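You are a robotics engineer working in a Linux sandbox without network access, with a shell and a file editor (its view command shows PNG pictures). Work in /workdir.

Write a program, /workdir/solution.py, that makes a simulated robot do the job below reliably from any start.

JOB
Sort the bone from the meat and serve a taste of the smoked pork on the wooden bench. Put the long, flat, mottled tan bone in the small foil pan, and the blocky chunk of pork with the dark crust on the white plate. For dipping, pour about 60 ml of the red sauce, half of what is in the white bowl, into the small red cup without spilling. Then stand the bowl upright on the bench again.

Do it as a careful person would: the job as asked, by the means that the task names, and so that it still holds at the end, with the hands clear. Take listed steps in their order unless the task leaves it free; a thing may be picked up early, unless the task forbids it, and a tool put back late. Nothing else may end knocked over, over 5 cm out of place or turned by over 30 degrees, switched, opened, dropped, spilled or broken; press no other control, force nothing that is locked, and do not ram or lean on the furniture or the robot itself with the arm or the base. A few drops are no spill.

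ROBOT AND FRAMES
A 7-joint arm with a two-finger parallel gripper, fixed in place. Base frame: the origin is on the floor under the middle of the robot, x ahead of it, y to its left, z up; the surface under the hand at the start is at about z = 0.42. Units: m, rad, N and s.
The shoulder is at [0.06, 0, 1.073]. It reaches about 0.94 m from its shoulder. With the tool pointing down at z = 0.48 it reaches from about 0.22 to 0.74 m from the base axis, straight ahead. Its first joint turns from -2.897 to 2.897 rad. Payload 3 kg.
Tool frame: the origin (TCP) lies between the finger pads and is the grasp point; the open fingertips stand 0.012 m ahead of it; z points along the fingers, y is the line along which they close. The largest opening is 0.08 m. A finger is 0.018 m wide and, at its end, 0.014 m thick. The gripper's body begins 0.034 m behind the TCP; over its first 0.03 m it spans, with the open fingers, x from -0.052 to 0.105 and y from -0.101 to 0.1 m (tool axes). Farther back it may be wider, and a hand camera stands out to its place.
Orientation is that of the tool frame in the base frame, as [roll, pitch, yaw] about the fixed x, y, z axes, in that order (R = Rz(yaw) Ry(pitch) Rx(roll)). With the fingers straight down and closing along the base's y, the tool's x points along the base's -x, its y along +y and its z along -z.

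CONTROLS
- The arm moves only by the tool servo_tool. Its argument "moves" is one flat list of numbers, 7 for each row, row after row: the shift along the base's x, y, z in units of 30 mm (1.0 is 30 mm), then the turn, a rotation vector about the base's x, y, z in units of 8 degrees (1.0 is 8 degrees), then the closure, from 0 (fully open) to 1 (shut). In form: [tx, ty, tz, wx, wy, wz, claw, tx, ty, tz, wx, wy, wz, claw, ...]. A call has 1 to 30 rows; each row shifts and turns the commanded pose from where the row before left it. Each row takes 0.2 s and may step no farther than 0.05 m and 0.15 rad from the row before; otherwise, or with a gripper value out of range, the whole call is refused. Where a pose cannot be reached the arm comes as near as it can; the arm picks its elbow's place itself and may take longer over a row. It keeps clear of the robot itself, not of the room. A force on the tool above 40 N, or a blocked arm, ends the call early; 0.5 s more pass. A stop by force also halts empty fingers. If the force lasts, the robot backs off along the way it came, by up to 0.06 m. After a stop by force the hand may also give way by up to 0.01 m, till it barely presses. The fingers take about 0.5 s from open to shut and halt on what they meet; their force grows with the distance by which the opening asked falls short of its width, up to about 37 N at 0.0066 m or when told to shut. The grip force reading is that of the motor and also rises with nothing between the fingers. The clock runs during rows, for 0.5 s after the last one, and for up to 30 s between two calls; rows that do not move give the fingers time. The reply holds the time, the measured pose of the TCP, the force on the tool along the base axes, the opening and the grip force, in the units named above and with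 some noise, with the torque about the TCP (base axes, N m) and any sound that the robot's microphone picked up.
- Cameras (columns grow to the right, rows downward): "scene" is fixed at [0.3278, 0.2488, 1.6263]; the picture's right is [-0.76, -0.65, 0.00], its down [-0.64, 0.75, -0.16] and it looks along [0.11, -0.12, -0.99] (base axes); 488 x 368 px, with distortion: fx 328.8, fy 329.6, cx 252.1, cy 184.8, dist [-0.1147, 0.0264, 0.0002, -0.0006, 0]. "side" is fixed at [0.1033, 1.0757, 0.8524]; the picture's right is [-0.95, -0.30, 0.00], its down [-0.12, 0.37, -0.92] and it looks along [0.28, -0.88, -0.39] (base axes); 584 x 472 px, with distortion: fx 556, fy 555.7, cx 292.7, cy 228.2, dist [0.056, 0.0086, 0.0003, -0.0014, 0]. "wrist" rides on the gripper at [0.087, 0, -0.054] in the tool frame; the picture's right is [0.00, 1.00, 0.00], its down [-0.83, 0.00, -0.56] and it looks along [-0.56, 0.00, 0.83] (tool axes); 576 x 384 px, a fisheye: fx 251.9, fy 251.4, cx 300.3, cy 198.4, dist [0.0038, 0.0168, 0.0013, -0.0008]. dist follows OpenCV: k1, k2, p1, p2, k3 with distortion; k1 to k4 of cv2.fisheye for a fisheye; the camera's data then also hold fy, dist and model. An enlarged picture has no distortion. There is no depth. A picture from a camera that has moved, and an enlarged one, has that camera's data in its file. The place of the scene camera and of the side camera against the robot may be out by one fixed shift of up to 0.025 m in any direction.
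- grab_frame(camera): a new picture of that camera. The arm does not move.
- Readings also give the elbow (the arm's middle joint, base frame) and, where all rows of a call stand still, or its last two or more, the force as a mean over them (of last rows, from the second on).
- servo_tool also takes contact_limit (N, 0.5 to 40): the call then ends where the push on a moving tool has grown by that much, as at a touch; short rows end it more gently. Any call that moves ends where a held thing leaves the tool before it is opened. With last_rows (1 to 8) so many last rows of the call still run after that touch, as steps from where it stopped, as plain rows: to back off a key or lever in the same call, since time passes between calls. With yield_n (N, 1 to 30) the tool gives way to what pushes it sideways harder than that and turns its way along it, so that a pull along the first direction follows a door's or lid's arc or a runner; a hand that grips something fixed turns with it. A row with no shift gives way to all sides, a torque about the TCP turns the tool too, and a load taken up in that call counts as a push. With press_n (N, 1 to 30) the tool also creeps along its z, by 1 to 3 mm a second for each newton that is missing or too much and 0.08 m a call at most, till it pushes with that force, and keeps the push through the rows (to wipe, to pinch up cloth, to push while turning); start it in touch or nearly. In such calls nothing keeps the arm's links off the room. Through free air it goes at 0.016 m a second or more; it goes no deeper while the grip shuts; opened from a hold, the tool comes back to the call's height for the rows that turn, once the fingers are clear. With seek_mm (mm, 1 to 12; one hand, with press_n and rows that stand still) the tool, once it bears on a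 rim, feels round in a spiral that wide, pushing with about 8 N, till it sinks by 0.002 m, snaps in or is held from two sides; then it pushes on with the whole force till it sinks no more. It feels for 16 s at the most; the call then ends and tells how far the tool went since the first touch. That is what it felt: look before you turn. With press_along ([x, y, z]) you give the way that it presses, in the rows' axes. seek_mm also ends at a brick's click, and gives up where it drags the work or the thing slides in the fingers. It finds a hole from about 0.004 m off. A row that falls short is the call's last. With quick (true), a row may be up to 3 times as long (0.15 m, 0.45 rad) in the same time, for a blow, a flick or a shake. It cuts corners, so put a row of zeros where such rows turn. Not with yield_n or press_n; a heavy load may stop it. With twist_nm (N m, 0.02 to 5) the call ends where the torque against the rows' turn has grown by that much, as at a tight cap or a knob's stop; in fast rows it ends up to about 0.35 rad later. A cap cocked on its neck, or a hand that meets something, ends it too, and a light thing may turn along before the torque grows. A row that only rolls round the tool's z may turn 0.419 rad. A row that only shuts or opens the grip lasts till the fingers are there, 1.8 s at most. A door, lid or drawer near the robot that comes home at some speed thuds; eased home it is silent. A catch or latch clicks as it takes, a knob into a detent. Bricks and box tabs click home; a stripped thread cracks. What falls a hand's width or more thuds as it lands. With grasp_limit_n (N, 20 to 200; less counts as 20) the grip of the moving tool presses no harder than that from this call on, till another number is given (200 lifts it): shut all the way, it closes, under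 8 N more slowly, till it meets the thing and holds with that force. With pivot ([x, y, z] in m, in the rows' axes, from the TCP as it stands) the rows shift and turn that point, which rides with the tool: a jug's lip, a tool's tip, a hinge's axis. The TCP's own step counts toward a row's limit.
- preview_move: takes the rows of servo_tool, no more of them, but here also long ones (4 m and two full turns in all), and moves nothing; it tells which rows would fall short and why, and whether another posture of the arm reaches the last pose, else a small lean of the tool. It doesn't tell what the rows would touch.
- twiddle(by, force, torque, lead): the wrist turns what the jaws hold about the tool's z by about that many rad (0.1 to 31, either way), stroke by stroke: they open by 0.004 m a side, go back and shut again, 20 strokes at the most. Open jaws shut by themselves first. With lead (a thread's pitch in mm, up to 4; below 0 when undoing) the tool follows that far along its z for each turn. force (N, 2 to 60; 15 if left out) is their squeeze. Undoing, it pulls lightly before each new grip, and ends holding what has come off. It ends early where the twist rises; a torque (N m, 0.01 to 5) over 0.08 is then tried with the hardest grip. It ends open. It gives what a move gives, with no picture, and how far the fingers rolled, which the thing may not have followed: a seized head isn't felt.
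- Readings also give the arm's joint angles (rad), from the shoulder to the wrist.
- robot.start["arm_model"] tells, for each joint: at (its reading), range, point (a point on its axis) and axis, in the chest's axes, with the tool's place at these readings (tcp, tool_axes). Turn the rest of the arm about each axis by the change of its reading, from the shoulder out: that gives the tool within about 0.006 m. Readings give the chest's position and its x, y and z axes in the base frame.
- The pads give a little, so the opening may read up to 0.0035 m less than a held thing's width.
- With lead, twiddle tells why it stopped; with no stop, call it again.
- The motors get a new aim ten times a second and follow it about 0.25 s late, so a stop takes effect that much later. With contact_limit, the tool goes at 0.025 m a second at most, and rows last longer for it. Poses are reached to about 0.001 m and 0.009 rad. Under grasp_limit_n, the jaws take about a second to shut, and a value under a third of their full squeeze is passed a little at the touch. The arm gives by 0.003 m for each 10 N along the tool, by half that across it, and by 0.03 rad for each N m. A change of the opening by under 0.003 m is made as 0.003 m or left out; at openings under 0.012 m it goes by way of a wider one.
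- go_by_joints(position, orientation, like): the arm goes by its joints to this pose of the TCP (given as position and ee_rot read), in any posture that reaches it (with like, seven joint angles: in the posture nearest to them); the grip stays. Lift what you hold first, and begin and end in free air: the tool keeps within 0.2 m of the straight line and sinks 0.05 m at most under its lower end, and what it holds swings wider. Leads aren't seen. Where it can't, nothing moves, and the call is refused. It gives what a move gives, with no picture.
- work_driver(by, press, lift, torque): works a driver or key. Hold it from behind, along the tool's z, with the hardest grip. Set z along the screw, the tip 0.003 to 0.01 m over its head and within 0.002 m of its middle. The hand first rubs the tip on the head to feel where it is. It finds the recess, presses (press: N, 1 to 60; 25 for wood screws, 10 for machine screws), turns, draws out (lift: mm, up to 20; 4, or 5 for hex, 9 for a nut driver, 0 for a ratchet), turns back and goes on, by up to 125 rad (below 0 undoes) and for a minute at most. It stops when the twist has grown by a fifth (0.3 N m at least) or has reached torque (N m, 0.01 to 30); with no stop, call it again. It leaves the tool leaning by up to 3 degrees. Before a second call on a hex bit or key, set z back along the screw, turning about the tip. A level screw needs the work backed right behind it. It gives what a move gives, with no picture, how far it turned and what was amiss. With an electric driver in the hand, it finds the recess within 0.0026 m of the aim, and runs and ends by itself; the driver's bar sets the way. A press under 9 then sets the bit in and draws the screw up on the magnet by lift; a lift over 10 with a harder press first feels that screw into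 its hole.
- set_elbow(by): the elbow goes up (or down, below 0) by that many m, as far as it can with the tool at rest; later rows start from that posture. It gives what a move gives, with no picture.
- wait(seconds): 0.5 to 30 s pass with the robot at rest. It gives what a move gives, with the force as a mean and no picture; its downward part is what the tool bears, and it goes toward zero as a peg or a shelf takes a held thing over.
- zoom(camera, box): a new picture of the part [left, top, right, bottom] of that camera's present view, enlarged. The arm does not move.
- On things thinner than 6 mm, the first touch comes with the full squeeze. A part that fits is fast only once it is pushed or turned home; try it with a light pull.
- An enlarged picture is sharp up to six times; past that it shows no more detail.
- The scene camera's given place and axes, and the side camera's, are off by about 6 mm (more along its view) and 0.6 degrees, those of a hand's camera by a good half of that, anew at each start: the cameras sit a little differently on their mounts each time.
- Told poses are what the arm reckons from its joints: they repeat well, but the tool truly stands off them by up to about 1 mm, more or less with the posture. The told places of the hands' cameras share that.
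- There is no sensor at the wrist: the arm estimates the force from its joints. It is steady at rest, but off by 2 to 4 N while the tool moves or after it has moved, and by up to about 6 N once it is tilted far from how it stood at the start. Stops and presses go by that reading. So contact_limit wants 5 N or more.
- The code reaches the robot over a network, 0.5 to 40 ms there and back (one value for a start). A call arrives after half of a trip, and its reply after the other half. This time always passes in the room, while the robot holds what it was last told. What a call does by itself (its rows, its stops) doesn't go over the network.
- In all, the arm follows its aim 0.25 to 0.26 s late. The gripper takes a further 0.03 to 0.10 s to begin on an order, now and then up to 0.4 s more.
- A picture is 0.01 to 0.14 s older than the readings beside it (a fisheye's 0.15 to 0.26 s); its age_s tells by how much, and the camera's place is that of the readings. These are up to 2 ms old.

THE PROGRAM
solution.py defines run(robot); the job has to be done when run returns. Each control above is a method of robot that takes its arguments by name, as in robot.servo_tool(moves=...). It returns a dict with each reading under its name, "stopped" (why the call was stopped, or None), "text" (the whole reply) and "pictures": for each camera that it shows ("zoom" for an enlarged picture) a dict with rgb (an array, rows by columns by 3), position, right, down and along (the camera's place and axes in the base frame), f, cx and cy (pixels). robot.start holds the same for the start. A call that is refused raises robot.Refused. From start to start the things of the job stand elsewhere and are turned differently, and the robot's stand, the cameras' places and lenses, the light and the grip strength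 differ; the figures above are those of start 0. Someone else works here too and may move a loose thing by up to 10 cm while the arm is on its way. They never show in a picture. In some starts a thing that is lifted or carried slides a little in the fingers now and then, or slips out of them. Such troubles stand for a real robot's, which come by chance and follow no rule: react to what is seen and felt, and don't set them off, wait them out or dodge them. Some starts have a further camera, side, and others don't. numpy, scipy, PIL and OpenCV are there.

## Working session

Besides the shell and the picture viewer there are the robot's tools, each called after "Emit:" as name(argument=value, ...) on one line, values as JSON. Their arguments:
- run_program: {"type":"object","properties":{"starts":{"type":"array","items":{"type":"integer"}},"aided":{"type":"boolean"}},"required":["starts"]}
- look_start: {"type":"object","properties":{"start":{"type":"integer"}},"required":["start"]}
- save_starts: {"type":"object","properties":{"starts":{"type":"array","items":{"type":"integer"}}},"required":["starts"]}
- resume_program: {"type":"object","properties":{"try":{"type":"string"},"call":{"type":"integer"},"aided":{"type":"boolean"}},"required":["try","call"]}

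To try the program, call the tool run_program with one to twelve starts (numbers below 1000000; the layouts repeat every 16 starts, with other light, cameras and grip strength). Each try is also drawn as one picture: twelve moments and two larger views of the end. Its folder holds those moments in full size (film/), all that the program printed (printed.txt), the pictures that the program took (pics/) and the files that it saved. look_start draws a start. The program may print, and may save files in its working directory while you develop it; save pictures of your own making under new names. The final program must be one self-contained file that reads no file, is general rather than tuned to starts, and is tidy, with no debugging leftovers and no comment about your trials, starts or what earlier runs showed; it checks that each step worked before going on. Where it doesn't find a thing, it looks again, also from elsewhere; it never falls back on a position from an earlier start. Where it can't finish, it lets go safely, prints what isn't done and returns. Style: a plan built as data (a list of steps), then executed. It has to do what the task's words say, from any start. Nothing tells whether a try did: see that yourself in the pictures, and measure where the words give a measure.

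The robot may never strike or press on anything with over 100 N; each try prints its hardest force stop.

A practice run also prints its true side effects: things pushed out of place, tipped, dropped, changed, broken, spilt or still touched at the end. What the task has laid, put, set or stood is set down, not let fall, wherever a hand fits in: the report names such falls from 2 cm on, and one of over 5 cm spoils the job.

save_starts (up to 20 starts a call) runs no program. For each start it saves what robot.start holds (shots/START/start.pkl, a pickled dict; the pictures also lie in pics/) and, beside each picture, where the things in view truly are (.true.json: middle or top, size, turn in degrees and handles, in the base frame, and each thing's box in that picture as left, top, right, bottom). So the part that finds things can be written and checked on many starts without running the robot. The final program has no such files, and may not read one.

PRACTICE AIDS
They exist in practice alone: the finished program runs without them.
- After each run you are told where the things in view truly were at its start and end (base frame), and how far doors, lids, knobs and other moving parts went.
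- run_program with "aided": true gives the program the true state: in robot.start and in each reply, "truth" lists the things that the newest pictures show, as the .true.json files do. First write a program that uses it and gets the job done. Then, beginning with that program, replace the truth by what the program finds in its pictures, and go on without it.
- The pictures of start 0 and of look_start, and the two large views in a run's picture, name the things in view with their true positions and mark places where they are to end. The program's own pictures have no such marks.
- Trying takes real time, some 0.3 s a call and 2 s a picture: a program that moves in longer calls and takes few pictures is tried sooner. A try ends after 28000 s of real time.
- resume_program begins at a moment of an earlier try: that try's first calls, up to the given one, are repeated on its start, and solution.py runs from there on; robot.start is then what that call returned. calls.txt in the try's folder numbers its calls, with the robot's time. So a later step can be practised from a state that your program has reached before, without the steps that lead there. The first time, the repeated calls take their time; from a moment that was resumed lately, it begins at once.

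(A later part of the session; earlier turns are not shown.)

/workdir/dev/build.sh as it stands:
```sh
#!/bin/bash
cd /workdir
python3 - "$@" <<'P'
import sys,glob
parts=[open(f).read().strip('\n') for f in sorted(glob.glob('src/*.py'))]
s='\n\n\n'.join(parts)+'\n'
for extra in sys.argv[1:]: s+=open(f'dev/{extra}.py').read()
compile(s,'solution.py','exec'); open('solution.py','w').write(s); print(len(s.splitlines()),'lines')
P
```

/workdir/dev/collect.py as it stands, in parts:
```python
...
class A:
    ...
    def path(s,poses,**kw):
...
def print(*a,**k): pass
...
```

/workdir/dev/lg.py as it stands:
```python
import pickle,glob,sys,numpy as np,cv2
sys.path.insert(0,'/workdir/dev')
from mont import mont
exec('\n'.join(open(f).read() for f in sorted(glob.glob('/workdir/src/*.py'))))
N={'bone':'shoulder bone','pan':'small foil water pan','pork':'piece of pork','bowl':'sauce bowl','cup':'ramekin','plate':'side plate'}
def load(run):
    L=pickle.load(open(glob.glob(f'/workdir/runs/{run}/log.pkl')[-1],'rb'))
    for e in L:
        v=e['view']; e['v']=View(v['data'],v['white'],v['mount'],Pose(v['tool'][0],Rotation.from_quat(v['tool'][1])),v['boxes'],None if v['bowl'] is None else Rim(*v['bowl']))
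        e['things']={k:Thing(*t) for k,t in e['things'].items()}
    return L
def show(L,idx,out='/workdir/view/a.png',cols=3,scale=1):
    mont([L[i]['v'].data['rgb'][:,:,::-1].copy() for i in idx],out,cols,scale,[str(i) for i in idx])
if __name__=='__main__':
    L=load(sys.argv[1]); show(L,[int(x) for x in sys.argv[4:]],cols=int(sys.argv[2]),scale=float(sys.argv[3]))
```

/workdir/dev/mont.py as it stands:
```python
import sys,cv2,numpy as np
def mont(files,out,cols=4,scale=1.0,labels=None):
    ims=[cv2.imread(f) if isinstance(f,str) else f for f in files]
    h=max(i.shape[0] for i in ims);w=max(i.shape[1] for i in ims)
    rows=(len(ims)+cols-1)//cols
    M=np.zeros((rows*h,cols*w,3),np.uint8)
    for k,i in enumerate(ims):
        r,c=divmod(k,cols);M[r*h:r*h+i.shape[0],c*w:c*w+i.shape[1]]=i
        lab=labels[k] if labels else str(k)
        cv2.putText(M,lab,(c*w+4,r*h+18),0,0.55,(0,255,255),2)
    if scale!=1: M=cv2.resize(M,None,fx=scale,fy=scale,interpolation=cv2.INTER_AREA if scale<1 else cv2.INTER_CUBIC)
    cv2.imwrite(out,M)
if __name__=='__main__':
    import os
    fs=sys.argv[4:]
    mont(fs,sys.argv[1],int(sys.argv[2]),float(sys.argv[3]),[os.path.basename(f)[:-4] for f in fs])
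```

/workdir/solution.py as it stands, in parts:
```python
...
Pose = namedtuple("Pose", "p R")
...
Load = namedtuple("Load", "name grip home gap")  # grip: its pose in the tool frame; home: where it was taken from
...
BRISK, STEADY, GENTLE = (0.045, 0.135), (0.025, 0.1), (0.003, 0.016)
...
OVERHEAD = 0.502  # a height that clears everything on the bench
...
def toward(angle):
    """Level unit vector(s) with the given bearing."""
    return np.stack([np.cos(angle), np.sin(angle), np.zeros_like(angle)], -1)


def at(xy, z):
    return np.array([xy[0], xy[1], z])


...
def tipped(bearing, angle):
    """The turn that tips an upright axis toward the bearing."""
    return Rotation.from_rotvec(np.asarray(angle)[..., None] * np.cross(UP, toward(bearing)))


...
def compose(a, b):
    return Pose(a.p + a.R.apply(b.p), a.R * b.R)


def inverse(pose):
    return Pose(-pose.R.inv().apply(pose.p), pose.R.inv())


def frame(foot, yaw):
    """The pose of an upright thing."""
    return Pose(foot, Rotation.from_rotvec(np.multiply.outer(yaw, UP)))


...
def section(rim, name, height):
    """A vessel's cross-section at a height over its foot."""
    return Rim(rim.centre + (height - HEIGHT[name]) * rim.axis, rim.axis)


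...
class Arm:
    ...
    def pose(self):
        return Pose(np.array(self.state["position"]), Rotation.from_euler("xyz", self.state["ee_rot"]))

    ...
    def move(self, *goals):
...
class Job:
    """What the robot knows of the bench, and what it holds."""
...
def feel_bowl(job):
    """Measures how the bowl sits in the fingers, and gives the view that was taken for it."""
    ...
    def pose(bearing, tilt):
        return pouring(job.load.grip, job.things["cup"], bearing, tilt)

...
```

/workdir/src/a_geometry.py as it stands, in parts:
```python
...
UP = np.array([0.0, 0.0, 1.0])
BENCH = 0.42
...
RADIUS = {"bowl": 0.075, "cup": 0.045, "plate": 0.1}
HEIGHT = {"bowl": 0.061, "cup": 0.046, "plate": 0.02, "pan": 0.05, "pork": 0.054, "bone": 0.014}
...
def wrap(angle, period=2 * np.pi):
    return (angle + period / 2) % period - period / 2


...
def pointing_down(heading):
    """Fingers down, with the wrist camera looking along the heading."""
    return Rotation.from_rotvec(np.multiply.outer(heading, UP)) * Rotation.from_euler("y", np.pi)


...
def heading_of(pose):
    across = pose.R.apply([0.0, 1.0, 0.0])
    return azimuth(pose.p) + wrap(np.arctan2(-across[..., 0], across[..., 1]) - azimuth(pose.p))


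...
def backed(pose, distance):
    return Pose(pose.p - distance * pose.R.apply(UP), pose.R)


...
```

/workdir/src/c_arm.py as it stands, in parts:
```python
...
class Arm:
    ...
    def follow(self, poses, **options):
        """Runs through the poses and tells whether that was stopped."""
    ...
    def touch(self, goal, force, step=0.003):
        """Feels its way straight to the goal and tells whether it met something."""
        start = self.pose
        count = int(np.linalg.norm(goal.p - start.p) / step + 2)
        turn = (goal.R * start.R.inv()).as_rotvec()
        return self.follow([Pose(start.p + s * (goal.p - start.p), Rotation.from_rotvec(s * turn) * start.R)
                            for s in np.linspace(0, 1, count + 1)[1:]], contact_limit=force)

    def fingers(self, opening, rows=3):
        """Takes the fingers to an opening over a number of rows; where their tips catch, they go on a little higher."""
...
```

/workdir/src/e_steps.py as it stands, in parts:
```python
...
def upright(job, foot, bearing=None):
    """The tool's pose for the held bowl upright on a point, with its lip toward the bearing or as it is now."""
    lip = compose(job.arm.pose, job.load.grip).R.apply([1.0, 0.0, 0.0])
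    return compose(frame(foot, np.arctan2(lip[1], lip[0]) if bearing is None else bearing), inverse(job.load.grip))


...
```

```bash
cd /workdir && python3 - <<'P'
import sys;sys.path.insert(0,'/workdir/dev')
from lg import *
L=load('028_start74'); e=L[42]; t=e['truth']['sauce bowl']; print(e['call'],t)
P
cat > dev/exp_slide.py <<'P'


def run(robot):
    job=Job(robot); arm=job.arm; arm.claw=1.0; arm.pace=GENTLE
    job.white=np.float32(WHITE); job.mount=np.array(MOUNT)
    job.load=Load('bowl',Pose(np.array(GP),Rotation.from_quat(GQ)),arm.pose,arm.gap)
    feel_bowl(job); grip=job.load.grip
    def rep(tag):
        o=robot.grab_frame(camera='wrist'); t=[t for t in o['truth'] if t['name']=='sauce bowl']
        if t: print(tag,arm.state['t'],np.round(arm.pose.R.inv().apply(t[0]['centre']-arm.pose.p)*1e3),t[0]['tilt'],end=' | ')
    rep('start')
    foot=compose(arm.pose,grip).p; lip=compose(arm.pose,grip).R.apply([1.,0,0]); b=np.arctan2(lip[1],lip[0])
    def at_(z,d=0): 
        f=frame(at(foot+d*toward(b),z),b); return compose(Pose(f.p,tipped(b,np.radians(TILT))*f.R),inverse(grip))
    if TILT: arm.move(at_(foot[2]+.003)); rep('tilt')
    arm.pace=PACE; arm.move(at_(OVERHEAD)); rep('up')
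    arm.move(at_(.54,.08)); rep('on')
P
cat > dev/slide.sh <<'P'
#!/bin/bash
# usage: slide.sh RUN IDX "PARAMS"
cd /workdir; dev/build.sh exp_slide >/dev/null
python3 - "$@" >> solution.py <<'Q'
import sys;sys.path.insert(0,'/workdir/dev')
from lg import *
e=load(sys.argv[1])[int(sys.argv[2])]; v=e['v']; rim=v.bowl; tool=v.tool
lip=rim.centre-tool.p; lip-=(lip@rim.axis)*rim.axis; lip/=np.linalg.norm(lip)
g=compose(inverse(tool),Pose(section(rim,'bowl',0.).centre,Rotation.from_matrix(np.stack([lip,np.cross(rim.axis,lip),rim.axis],1))))
print(f"GP={g.p.tolist()};GQ={g.R.as_quat().tolist()};WHITE={v.white.tolist()};MOUNT={e['view']['mount'].tolist()}")
print("PACE=GENTLE;TILT=0;"+sys.argv[3])
Q
P
chmod +x dev/slide.sh; dev/slide.sh 028_start74 42 "TILT=0"
```

```text
107 {'name': 'sauce bowl', 'centre': [0.43, -0.086, 0.468], 'size': [0.15, 0.146, 0.061], 'yaw': 38.0, 'tilt': 5, 'foot_top_z': [0.429, 0.508]}
```

Emit:
resume_program(try="028_start74", call=107, aided=true)

```text
start 74: the program ran to its end; ended at 206 s after 7 calls; force stops 0; side effects: spilled 14 ml or g; sauce bowl is still touched; something was spilt; picture: runs/029_start74/film.png
truly, at the start (base frame, m): shoulder bone middle [0.568, 0.03, 0.426], turned -45.0 degrees; small foil water pan middle [0.709, -0.111, 0.445], turned -135.0 degrees; piece of pork middle [0.58, -0.211, 0.447], turned 138.0 degrees; side plate middle [0.194, -0.436, 0.43], turned -115.0 degrees; sauce bowl middle [0.429, -0.089, 0.451], turned 39.0 degrees; ramekin middle [0.33, -0.267, 0.443], turned 93.0 degrees; right deck bench top [0.24, -0.453, 0.42], turned -135.0 degrees
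truly, at the end (base frame, m): shoulder bone middle [0.695, -0.106, 0.43], turned -120.0 degrees; small foil water pan middle [0.709, -0.111, 0.445], turned -135.0 degrees; piece of pork middle [0.195, -0.437, 0.453], turned 107.0 degrees; side plate middle [0.194, -0.436, 0.43], turned -115.0 degrees; sauce bowl middle [0.411, -0.164, 0.562], turned 38.0 degrees; ramekin middle [0.33, -0.267, 0.443], turned 93.0 degrees; right deck bench top [0.24, -0.453, 0.42], turned -135.0 degrees
start 188.6 [ -0. -58.  35.] 5 | up 196.0 [ -1. -58.  35.] 1 | on 206.3 [ -1. -59.  42.] 0 |
```

```bash
cd /workdir && dev/slide.sh 028_start74 42 "TILT=17"
```

```text
(no output)
```

Emit:
resume_program(try="028_start74", call=107, aided=true)

```text
start 74: the program ran to its end; ended at 212 s after 10 calls; force stops 0; side effects: spilled 42 ml or g; sauce bowl is still touched; something was spilt; picture: runs/030_start74/film.png
truly, at the start (base frame, m): shoulder bone middle [0.568, 0.03, 0.426], turned -45.0 degrees; small foil water pan middle [0.709, -0.111, 0.445], turned -135.0 degrees; piece of pork middle [0.58, -0.211, 0.447], turned 138.0 degrees; side plate middle [0.194, -0.436, 0.43], turned -115.0 degrees; sauce bowl middle [0.429, -0.089, 0.451], turned 39.0 degrees; ramekin middle [0.33, -0.267, 0.443], turned 93.0 degrees; right deck bench top [0.24, -0.453, 0.42], turned -135.0 degrees
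truly, at the end (base frame, m): shoulder bone middle [0.695, -0.106, 0.43], turned -120.0 degrees; small foil water pan middle [0.709, -0.111, 0.445], turned -135.0 degrees; piece of pork middle [0.195, -0.437, 0.453], turned 107.0 degrees; side plate middle [0.194, -0.436, 0.43], turned -115.0 degrees; sauce bowl middle [0.409, -0.17, 0.561], turned 37.0 degrees; ramekin middle [0.33, -0.267, 0.443], turned 93.0 degrees; right deck bench top [0.24, -0.453, 0.42], turned -135.0 degrees
start 188.6 [  0. -58.  35.] 5 | tilt 194.2 [ -1. -59.  34.] 17 | up 201.5 [ -0. -59.  34.] 17 | on 211.8 [ -0. -59.  40.] 17 |
```

```bash
cd /workdir && dev/slide.sh 028_start74 42 "TILT=9"
```

```text
(no output)
```

Emit:
resume_program(try="028_start74", call=107, aided=true)

```text
start 74: the program ran to its end; ended at 209 s after 10 calls; force stops 0; side effects: spilled 21 ml or g; sauce bowl is still touched; something was spilt; picture: runs/031_start74/film.png
truly, at the start (base frame, m): shoulder bone middle [0.568, 0.03, 0.426], turned -45.0 degrees; small foil water pan middle [0.709, -0.111, 0.445], turned -135.0 degrees; piece of pork middle [0.58, -0.211, 0.447], turned 138.0 degrees; side plate middle [0.194, -0.436, 0.43], turned -115.0 degrees; sauce bowl middle [0.429, -0.089, 0.451], turned 39.0 degrees; ramekin middle [0.33, -0.267, 0.443], turned 93.0 degrees; right deck bench top [0.24, -0.453, 0.42], turned -135.0 degrees
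truly, at the end (base frame, m): shoulder bone middle [0.695, -0.106, 0.43], turned -120.0 degrees; small foil water pan middle [0.709, -0.111, 0.445], turned -135.0 degrees; piece of pork middle [0.195, -0.437, 0.453], turned 107.0 degrees; side plate middle [0.194, -0.436, 0.43], turned -115.0 degrees; sauce bowl middle [0.41, -0.167, 0.559], turned 38.0 degrees; ramekin middle [0.33, -0.267, 0.443], turned 93.0 degrees; right deck bench top [0.24, -0.453, 0.42], turned -135.0 degrees
start 188.6 [  0. -58.  35.] 5 | tilt 191.6 [ -1. -59.  34.] 9 | up 198.9 [ -1. -59.  35.] 9 | on 209.2 [ -1. -59.  43.] 9 |
```

```bash
cd /workdir && dev/slide.sh 028_start74 42 "TILT=-12"
```

```text
(no output)
```

Emit:
resume_program(try="028_start74", call=107, aided=true)

```text
start 74: the program crashed; ended at 206 s after 8 calls; force stops 0; side effects: spilled 16 ml or g; something was spilt; picture: runs/032_start74/film.png
truly, at the start (base frame, m): shoulder bone middle [0.568, 0.03, 0.426], turned -45.0 degrees; small foil water pan middle [0.709, -0.111, 0.445], turned -135.0 degrees; piece of pork middle [0.58, -0.211, 0.447], turned 138.0 degrees; side plate middle [0.194, -0.436, 0.43], turned -115.0 degrees; sauce bowl middle [0.429, -0.089, 0.451], turned 39.0 degrees; ramekin middle [0.33, -0.267, 0.443], turned 93.0 degrees; right deck bench top [0.24, -0.453, 0.42], turned -135.0 degrees
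truly, at the end (base frame, m): shoulder bone middle [0.695, -0.106, 0.43], turned -120.0 degrees; small foil water pan middle [0.709, -0.111, 0.445], turned -135.0 degrees; piece of pork middle [0.195, -0.437, 0.453], turned 107.0 degrees; side plate middle [0.194, -0.436, 0.43], turned -115.0 degrees; sauce bowl middle [0.43, -0.086, 0.451], turned 29.0 degrees; ramekin middle [0.33, -0.267, 0.443], turned 93.0 degrees; right deck bench top [0.24, -0.453, 0.42], turned -135.0 degrees; meat claw middle [0.779, 0.142, 0.431], turned -135.0 degrees
start 188.6 [  0. -58.  35.] 5 | tilt 195.8 [ -1. -59.  34.] 12 | up 203.1 [ -1. -59.  34.] 12 | Traceback (most recent call last):
  File "<frozen runpy>", line 203, in _run_module_as_main
  File "<frozen runpy>", line 88, in _run_code
  File "solution.py", line 1302, in run
    arm.move(at_(.54,.08)); rep('on')
    ~~~~~~~~^^^^^^^^^^^^^^
  File "solution.py", line 548, in move
    raise Trouble("a move was " + why.split(";")[0])
<run_path>.Trouble: a move was stopped in row 13: the held thing left the tool
```

```bash
cd /workdir && dev/slide.sh 028_start74 42 "TILT=-6"
```

```text
(no output)
```

Emit:
resume_program(try="028_start74", call=107, aided=true)

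```text
start 74: the program ran to its end; ended at 211 s after 10 calls; force stops 0; side effects: spilled 10 ml or g; sauce bowl is still touched; something was spilt; picture: runs/033_start74/film.png
truly, at the start (base frame, m): shoulder bone middle [0.568, 0.03, 0.426], turned -45.0 degrees; small foil water pan middle [0.709, -0.111, 0.445], turned -135.0 degrees; piece of pork middle [0.58, -0.211, 0.447], turned 138.0 degrees; side plate middle [0.194, -0.436, 0.43], turned -115.0 degrees; sauce bowl middle [0.429, -0.089, 0.451], turned 39.0 degrees; ramekin middle [0.33, -0.267, 0.443], turned 93.0 degrees; right deck bench top [0.24, -0.453, 0.42], turned -135.0 degrees
truly, at the end (base frame, m): shoulder bone middle [0.695, -0.106, 0.43], turned -120.0 degrees; small foil water pan middle [0.709, -0.111, 0.445], turned -135.0 degrees; piece of pork middle [0.195, -0.437, 0.453], turned 107.0 degrees; side plate middle [0.194, -0.436, 0.43], turned -115.0 degrees; sauce bowl middle [0.413, -0.161, 0.561], turned 38.0 degrees; ramekin middle [0.33, -0.267, 0.443], turned 93.0 degrees; right deck bench top [0.24, -0.453, 0.42], turned -135.0 degrees
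start 188.6 [  0. -58.  35.] 5 | tilt 193.8 [ -1. -59.  35.] 6 | up 201.1 [ -1. -59.  35.] 6 | on 211.4 [ -1. -58.  43.] 6 |
```

```bash
cd /workdir && cat > dev/exp_slide2.py <<'P'
    for k in range(STEPS):
        arm.follow([Pose(arm.pose.p+np.array(D),arm.pose.R)]); s=arm.state
        t=[t for t in robot.grab_frame(camera='wrist')['truth'] if t['name']=='sauce bowl'][0]
        print(k,s['t'],t['centre'][2],np.round(arm.pose.R.inv().apply(t['centre']-arm.pose.p)*1e3),t['tilt'],s['finger_gap'],s['force'],s['wrist_torque'],s.get('sound',''))
P
python3 - <<'P'
s=open('/workdir/dev/exp_slide.py').read()
s=s.replace("    arm.move(at_(.54,.08)); rep('on')\n","    if not STEPS: arm.move(at_(.54,.08)); rep('on')\n")+open('/workdir/dev/exp_slide2.py').read()
open('/workdir/dev/exp_slide.py','w').write(s)
s=open('/workdir/dev/slide.sh').read().replace('TILT=0;','TILT=0;STEPS=0;'); open('/workdir/dev/slide.sh','w').write(s)
P
rm dev/exp_slide2.py; dev/slide.sh 028_start74 42 "STEPS=10;D=(0,0,.002)"
```

```text
(no output)
```

Emit:
resume_program(try="028_start74", call=107, aided=true)

```text
start 74: the program ran to its end; ended at 204 s after 24 calls; force stops 0; side effects: spilled 14 ml or g; sauce bowl is still touched; something was spilt; picture: runs/034_start74/film.png
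truly, at the start (base frame, m): shoulder bone middle [0.568, 0.03, 0.426], turned -45.0 degrees; small foil water pan middle [0.709, -0.111, 0.445], turned -135.0 degrees; piece of pork middle [0.58, -0.211, 0.447], turned 138.0 degrees; side plate middle [0.194, -0.436, 0.43], turned -115.0 degrees; sauce bowl middle [0.429, -0.089, 0.451], turned 39.0 degrees; ramekin middle [0.33, -0.267, 0.443], turned 93.0 degrees; right deck bench top [0.24, -0.453, 0.42], turned -135.0 degrees
truly, at the end (base frame, m): shoulder bone middle [0.695, -0.106, 0.43], turned -120.0 degrees; small foil water pan middle [0.709, -0.111, 0.445], turned -135.0 degrees; piece of pork middle [0.195, -0.437, 0.453], turned 107.0 degrees; side plate middle [0.194, -0.436, 0.43], turned -115.0 degrees; sauce bowl middle [0.43, -0.087, 0.542], turned 38.0 degrees; ramekin middle [0.33, -0.267, 0.443], turned 93.0 degrees; right deck bench top [0.24, -0.453, 0.42], turned -135.0 degrees; meat claw middle [0.779, 0.142, 0.431], turned -135.0 degrees
start 188.6 [  0. -58.  35.] 5 | up 196.1 [ -1. -59.  35.] 0 | 0 196.8 0.534 [ -1. -59.  35.] 0 0.004 [-1.3, 0.7, -2.3] [0.32, -0.08, 0.09] 
1 197.5 0.529 [ -0. -61.  41.] 4 0.0043 [-2.1, -1.2, -7.9] [0.35, -0.17, 0.27] 
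2 198.6 0.528 [ -1. -58.  45.] 0 0.004 [-0.7, 1.4, -2.6] [0.14, -0.06, 0.11] 
3 199.3 0.529 [ -0. -58.  46.] 0 0.004 [-0.8, 2.4, -3.0] [0.02, -0.13, 0.04] 
4 200.1 0.532 [ -0. -59.  45.] 0 0.004 [-0.2, 1.0, -3.7] [0.11, -0.06, 0.12] 
5 200.8 0.534 [ -0. -58.  46.] 0 0.004 [-0.5, 1.4, -2.9] [0.13, -0.03, 0.07] 
6 201.5 0.536 [ -0. -58.  46.] 0 0.004 [-0.9, 1.2, -3.8] [0.11, -0.04, 0.15] 
7 202.3 0.538 [ -0. -59.  46.] 0 0.004 [-0.5, 2.6, -3.5] [0.0, 0.02, 0.1] 
8 203.0 0.54 [ -0. -59.  45.] 0 0.004 [0.7, 0.5, -3.3] [0.21, 0.16, -0.02] 
9 203.8 0.542 [ -0. -59.  46.] 0 0.004 [0.0, 0.7, -3.2] [0.18, 0.12, -0.02]
```

```bash
cd /workdir && cat > dev/exp_slide.py <<'P'


def run(robot):
    job=Job(robot); arm=job.arm; arm.claw=0.5
    job.white=np.float32(WHITE); job.mount=np.array(MOUNT)
    def tr(): return [t for t in robot.grab_frame(camera='wrist')['truth'] if t['name']=='sauce bowl'][0]
    def rep(tag):
        t=tr(); print(tag,np.round(arm.pose.R.inv().apply(t['centre']-arm.pose.p)*1e3),t['tilt'],arm.gap,end=' | ')
    c=np.array(tr()['centre']); b=np.arctan2(c[1]-arm.pose.p[1],c[0]-arm.pose.p[0])
    side=1 if abs(wrap(b+np.pi/2-heading_of(arm.pose)))<1 else -1
    R=tipped(0.0,-np.radians(FLARE))*pointing_down(side*np.pi/2)
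    down=(tipped(0.0,-np.radians(14))*pointing_down(side*np.pi/2)).apply(UP)
    grip=inverse(Pose(np.array([0.0015-RADIUS["bowl"],0.0,HEIGHT["bowl"]])+DEPTH*down,R*Rotation.from_rotvec([0,np.radians(PITCH),0])))
    grasp=compose(frame(at(c,BENCH),b),inverse(grip))
    arm.move(backed(grasp,.05)); arm.touch(grasp,8); arm.fingers(0,6)
    job.load,arm.pace=Load('bowl',grip,arm.pose,arm.gap),GENTLE
    arm.move(upright(job,at(c,BENCH+.025))); rep('lift'); feel_bowl(job); grip=job.load.grip
    def at_(z,d=0): 
        f=frame(at(c+d*toward(b),z),b); return compose(Pose(f.p,tipped(b,np.radians(TILT))*f.R),inverse(grip))
    arm.move(at_(.46)); rep('up')
    try: arm.move(at_(.54,.08)); rep('on')
    except Trouble as e: print(e)
P
sed -i 's/TILT=0;STEPS=0;/TILT=0;DEPTH=.016;FLARE=14;PITCH=0;/' dev/slide.sh; dev/slide.sh 028_start74 42 "DEPTH=.023;FLARE=18"
```

```text
(no output)
```

Emit:
resume_program(try="028_start74", call=101, aided=true)

```text
start 74: the program ran to its end; ended at 205 s after 12 calls; force stops 0; side effects: spilled 19 ml or g; sauce bowl is still touched; something was spilt; picture: runs/035_start74/film.png
truly, at the start (base frame, m): shoulder bone middle [0.568, 0.03, 0.426], turned -45.0 degrees; small foil water pan middle [0.709, -0.111, 0.445], turned -135.0 degrees; piece of pork middle [0.58, -0.211, 0.447], turned 138.0 degrees; side plate middle [0.194, -0.436, 0.43], turned -115.0 degrees; sauce bowl middle [0.429, -0.089, 0.451], turned 39.0 degrees; ramekin middle [0.33, -0.267, 0.443], turned 93.0 degrees; right deck bench top [0.24, -0.453, 0.42], turned -135.0 degrees
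truly, at the end (base frame, m): shoulder bone middle [0.695, -0.106, 0.43], turned -120.0 degrees; small foil water pan middle [0.709, -0.111, 0.445], turned -135.0 degrees; piece of pork middle [0.195, -0.437, 0.453], turned 107.0 degrees; side plate middle [0.194, -0.436, 0.43], turned -115.0 degrees; sauce bowl middle [0.413, -0.172, 0.56], turned 41.0 degrees; ramekin middle [0.33, -0.267, 0.443], turned 93.0 degrees; right deck bench top [0.24, -0.453, 0.42], turned -135.0 degrees
lift [  0. -59.  27.] 1 0.004 | up [ -0. -59.  28.] 1 0.004 | on [ -0. -59.  37.] 1 0.004 |
```

```bash
cd /workdir && dev/slide.sh 028_start74 42 "DEPTH=.016"
```

```text
(no output)
```

Emit:
resume_program(try="028_start74", call=101, aided=true)

```text
start 74: the program ran to its end; ended at 205 s after 12 calls; force stops 0; side effects: sauce bowl is still touched; picture: runs/036_start74/film.png
truly, at the start (base frame, m): shoulder bone middle [0.568, 0.03, 0.426], turned -45.0 degrees; small foil water pan middle [0.709, -0.111, 0.445], turned -135.0 degrees; piece of pork middle [0.58, -0.211, 0.447], turned 138.0 degrees; side plate middle [0.194, -0.436, 0.43], turned -115.0 degrees; sauce bowl middle [0.429, -0.089, 0.451], turned 39.0 degrees; ramekin middle [0.33, -0.267, 0.443], turned 93.0 degrees; right deck bench top [0.24, -0.453, 0.42], turned -135.0 degrees
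truly, at the end (base frame, m): shoulder bone middle [0.695, -0.106, 0.43], turned -120.0 degrees; small foil water pan middle [0.709, -0.111, 0.445], turned -135.0 degrees; piece of pork middle [0.195, -0.437, 0.453], turned 107.0 degrees; side plate middle [0.194, -0.436, 0.43], turned -115.0 degrees; sauce bowl middle [0.414, -0.169, 0.569], turned 42.0 degrees; ramekin middle [0.33, -0.267, 0.443], turned 93.0 degrees; right deck bench top [0.24, -0.453, 0.42], turned -135.0 degrees
lift [  1. -58.  35.] 4 0.004 | up [  1. -59.  34.] 0 0.004 | on [  1. -59.  34.] 0 0.004 |
```

```bash
cd /workdir && ls && ls src dev && wc -l src/*.py && cat dev/build.sh && cat src/a_geometry.py
```

```text
dev
pics
runs
shots
solution.py
src
start0
view
dev:
base.py
build.sh
cam.py
collect.py
data.py
ev1.py
ev2.py
ev3.py
ev3b.py
ev4.py
ev5.py
ev6.py
ev7.py
ev8.py
exp_body.py
exp_j.py
exp_pour.py
exp_rel.py
exp_replay.py
exp_slide.py
fk.py
grips.py
lev.py
lg.py
mont.py
moves.py
slide.sh
slides.py
sum.sh
tail.py
unw.py

src:
a_geometry.py
b_vision.py
c_arm.py
d_planning.py
e_steps.py
  211 src/a_geometry.py
  269 src/b_vision.py
   91 src/c_arm.py
  187 src/d_planning.py
  525 src/e_steps.py
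 1283 total
#!/bin/bash
cd /workdir
python3 - "$@" <<'P'
import sys,glob
parts=[open(f).read().strip('\n') for f in sorted(glob.glob('src/*.py'))]
s='\n\n\n'.join(parts)+'\n'
for extra in sys.argv[1:]: s+=open(f'dev/{extra}.py').read()
compile(s,'solution.py','exec'); open('solution.py','w').write(s); print(len(s.splitlines()),'lines')
P
"""Puts the bone in the foil pan and the pork on the plate, then pours a measure of sauce into the cup.

The job is the list PLAN at the end of the file. Things are found with the wrist camera by matching
their shapes and colours in pictures laid flat on the bench. Units are m, rad and ml.
"""
from collections import namedtuple
from itertools import product

import cv2
import numpy as np
from scipy.spatial import ConvexHull
from scipy.spatial.transform import Rotation

Pose = namedtuple("Pose", "p R")
Thing = namedtuple("Thing", "name xy yaw base score")
Rim = namedtuple("Rim", "centre axis")
Load = namedtuple("Load", "name grip home gap")  # grip: its pose in the tool frame; home: where it was taken from

UP = np.array([0.0, 0.0, 1.0])
BENCH = 0.42
SHOULDER = np.array([0.06, 0.0, 1.073])
STAND = np.array([0.16, 0.2, 0.74])  # a front corner of the top of the robot's stand
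OPEN = 0.08
SHUT = 0.0015  # below this opening the fingers are empty
OPENING = {"bone": 0.066, "pork": OPEN, "bowl": 0.04}  # with which the fingers go round a thing, or the bowl's wall
RELEASE = 0.014  # how much wider the fingers go to let go in a dish
# The largest shift and turn in a row: with an empty hand, with food and with the bowl of sauce.
BRISK, STEADY, GENTLE = (0.045, 0.135), (0.025, 0.1), (0.003, 0.016)
FINGERTIP = 0.012
HOLD = 0.016  # the least of the bowl's wall that the fingers are to cover
OVERHEAD = 0.502  # a height that clears everything on the bench

DISH = {"bone": "pan", "pork": "plate"}
MEASURE = 60.0
TRIES = 5
TILT_STEP, DRAIN = np.radians(3), 4.0  # the bowl is tilted step by step, then drains for so many seconds
# The score from which a sighting counts.
SURE = {"pan": 0.18, "plate": 0.2, "bowl": 0.25, "cup": 0.4, "bone": 0.35, "pork": 0.16}
# Places to search the bench from: azimuth in degrees, distance from the shoulder's axis, height.
SWEEPS = [[(-35, 0.38, 0.72), (0, 0.38, 0.72), (35, 0.38, 0.72)],
          [(55, 0.5, 0.7), (20, 0.55, 0.7), (-20, 0.55, 0.7), (-55, 0.5, 0.7)],
          [(-65, 0.33, 0.78), (-20, 0.33, 0.78), (20, 0.33, 0.78), (65, 0.33, 0.78)]]

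RADIUS = {"bowl": 0.075, "cup": 0.045, "plate": 0.1}
HEIGHT = {"bowl": 0.061, "cup": 0.046, "plate": 0.02, "pan": 0.05, "pork": 0.054, "bone": 0.014}
# Height of a dish's surface against the signed distance from its outline.
HOLLOW = {"pan": ([-0.034, -0.011, 0.0], [0.002, 0.05, 0.05]),
          "plate": ([-0.04, -0.02, 0.0], [0.009, 0.013, 0.02])}
# Radius against height over the foot.
INSIDE = {"bowl": ([0.0085, 0.0095, 0.011, 0.0132, 0.0164, 0.021, 0.0246, 0.033, 0.042, 0.061],
                   [0.0, 0.028, 0.036, 0.044, 0.051, 0.0565, 0.0593, 0.0645, 0.068, 0.0722]),
          "cup": ([0.0078, 0.046], [0.0382, 0.039])}
BRIM = {"bowl": 0.045, "cup": 0.0335}  # the highest sauce level to look for; over it the cup has a ledge
BOWL_OUTSIDE = ([0.0, 0.007, 0.0105, 0.016, 0.023, 0.032, 0.042, 0.052, 0.061],
                [0.034, 0.034, 0.045, 0.055, 0.062, 0.0668, 0.070, 0.0725, 0.075])
BOWL_FLARE = np.radians(14)
PLAY = np.array([[0.0012, 0.0004, 0.0012], [0.016, 0.03, 0.008]])  # how the pinched bowl shifts and turns, in tool axes
CUP_LINING = 0.0432  # the radius at which the white of the cup's rim meets its red


class Trouble(Exception):
    """A step did not work out."""


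# ---------------------------------------------------------------- geometry

def ramp(x, low, high):
    return np.clip((x - low) / (high - low), 0.0, 1.0)


def wrap(angle, period=2 * np.pi):
    return (angle + period / 2) % period - period / 2


def toward(angle):
    """Level unit vector(s) with the given bearing."""
    return np.stack([np.cos(angle), np.sin(angle), np.zeros_like(angle)], -1)


def at(xy, z):
    return np.array([xy[0], xy[1], z])


def azimuth(p):
    return np.arctan2(p[..., 1] - SHOULDER[1], p[..., 0] - SHOULDER[0])


def extent(p):
    return np.hypot(p[..., 0] - SHOULDER[0], p[..., 1] - SHOULDER[1])


def polar(angle, radius, z):
    return at(SHOULDER + radius * toward(angle), z)


def pointing_down(heading):
    """Fingers down, with the wrist camera looking along the heading."""
    return Rotation.from_rotvec(np.multiply.outer(heading, UP)) * Rotation.from_euler("y", np.pi)


def tipped(bearing, angle):
    """The turn that tips an upright axis toward the bearing."""
    return Rotation.from_rotvec(np.asarray(angle)[..., None] * np.cross(UP, toward(bearing)))


def heading_of(pose):
    across = pose.R.apply([0.0, 1.0, 0.0])
    return azimuth(pose.p) + wrap(np.arctan2(-across[..., 0], across[..., 1]) - azimuth(pose.p))


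def raised(pose, z):
    return Pose(at(pose.p, z), pose.R)


def backed(pose, distance):
    return Pose(pose.p - distance * pose.R.apply(UP), pose.R)


def compose(a, b):
    return Pose(a.p + a.R.apply(b.p), a.R * b.R)


def inverse(pose):
    return Pose(-pose.R.inv().apply(pose.p), pose.R.inv())


def frame(foot, yaw):
    """The pose of an upright thing."""
    return Pose(foot, Rotation.from_rotvec(np.multiply.outer(yaw, UP)))


def carried(pose, points):
    """Points of a frame at each of its poses."""
    return pose.p[..., None, :] + points @ pose.R.inv().as_matrix()


def circle(rim, radius, angles):
    first = np.cross([0.0, 1.0, 0.0], rim.axis)
    first /= np.linalg.norm(first)
    spokes = np.cos(angles)[:, None] * first + np.sin(angles)[:, None] * np.cross(rim.axis, first)
    return rim.centre + np.multiply.outer(radius, spokes)


def rim_of(thing):
    return Rim(at(thing.xy, thing.base + HEIGHT[thing.name]), UP)


def section(rim, name, height):
    """A vessel's cross-section at a height over its foot."""
    return Rim(rim.centre + (height - HEIGHT[name]) * rim.axis, rim.axis)


def outline(name, x, y, yaw):
    """Signed distance from a thing's outline seen from above. The bone's yaw points to its wide end."""
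    if name in RADIUS:
        return np.hypot(x, y) - RADIUS[name]
    u, v = x * np.cos(yaw) + y * np.sin(yaw), y * np.cos(yaw) - x * np.sin(yaw)
    length, width, corner = {"pan": (0.11, 0.08, 0.035), "pork": (0.025, 0.025, 0.004),
                             "bone": (0.067, bone_width(u) / 2, 0.009)}[name]
    du, dv = np.abs(u) - length + corner, np.abs(v) - width + corner
    return np.hypot(np.maximum(du, 0), np.maximum(dv, 0)) + np.minimum(np.maximum(du, dv), 0) - corner


def bone_width(along):
    return np.interp(along, [-0.067, 0.05], [0.020, 0.048])


def distance_from(thing, points):
    return outline(thing.name, points[..., 0] - thing.xy[0], points[..., 1] - thing.xy[1], thing.yaw)


def surface(things, points, margin):
    """Height of the highest thing within the margin of each point."""
    top = np.full(points.shape[:-1], BENCH)
    for thing in things:
        d = distance_from(thing, points)
        height = np.interp(d + margin, *HOLLOW[thing.name]) if thing.name in HOLLOW else HEIGHT[thing.name]
        top = np.maximum(top, np.where(d < margin, thing.base + height, BENCH))
    return top


def sauce_up_to(name, level):
    """What an upright vessel holds up to a height over its foot."""
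    z = np.linspace(INSIDE[name][0][0], max(level, INSIDE[name][0][0]), 100)
    return float(np.mean(np.pi * np.interp(z, *INSIDE[name]) ** 2) * (z[-1] - z[0]) * 1e6)


def bowl_keeps(tilt):
    """What the bowl can hold at a tilt."""
    heights, radii = INSIDE["bowl"]
    z = np.linspace(heights[0], heights[-1], 200)[1:]
    r = np.interp(z, heights, radii)
    chord = np.clip((radii[-1] - (heights[-1] - z) / np.tan(max(tilt, 1e-3))) / r, -1, 1)
    return float(np.mean(r * r * (np.arccos(chord) - chord * np.sqrt(1 - chord ** 2))) * (heights[-1] - heights[0]) * 1e6)


def tilt_keeping(ml):
    tilts = np.radians(np.arange(72.0, 5.0, -1.0))
    return float(np.interp(ml, [bowl_keeps(t) for t in tilts], tilts))


def hand_boxes(opening):
    """The hand as boxes (low corner, high corner) in the tool frame."""
    half = opening / 2
    boxes = [([-0.022, -0.101, -0.1], [0.022, 0.101, -0.034])]
    for low, high in (([-0.009, half, -0.014], [0.009, half + 0.014, 0.012]),
                      ([-0.011, half, -0.034], [0.011, half + 0.026, -0.012])):
        boxes += [(low, high), ([low[0], -high[1], low[2]], [high[0], -low[1], high[2]])]
    return np.array(boxes)
```

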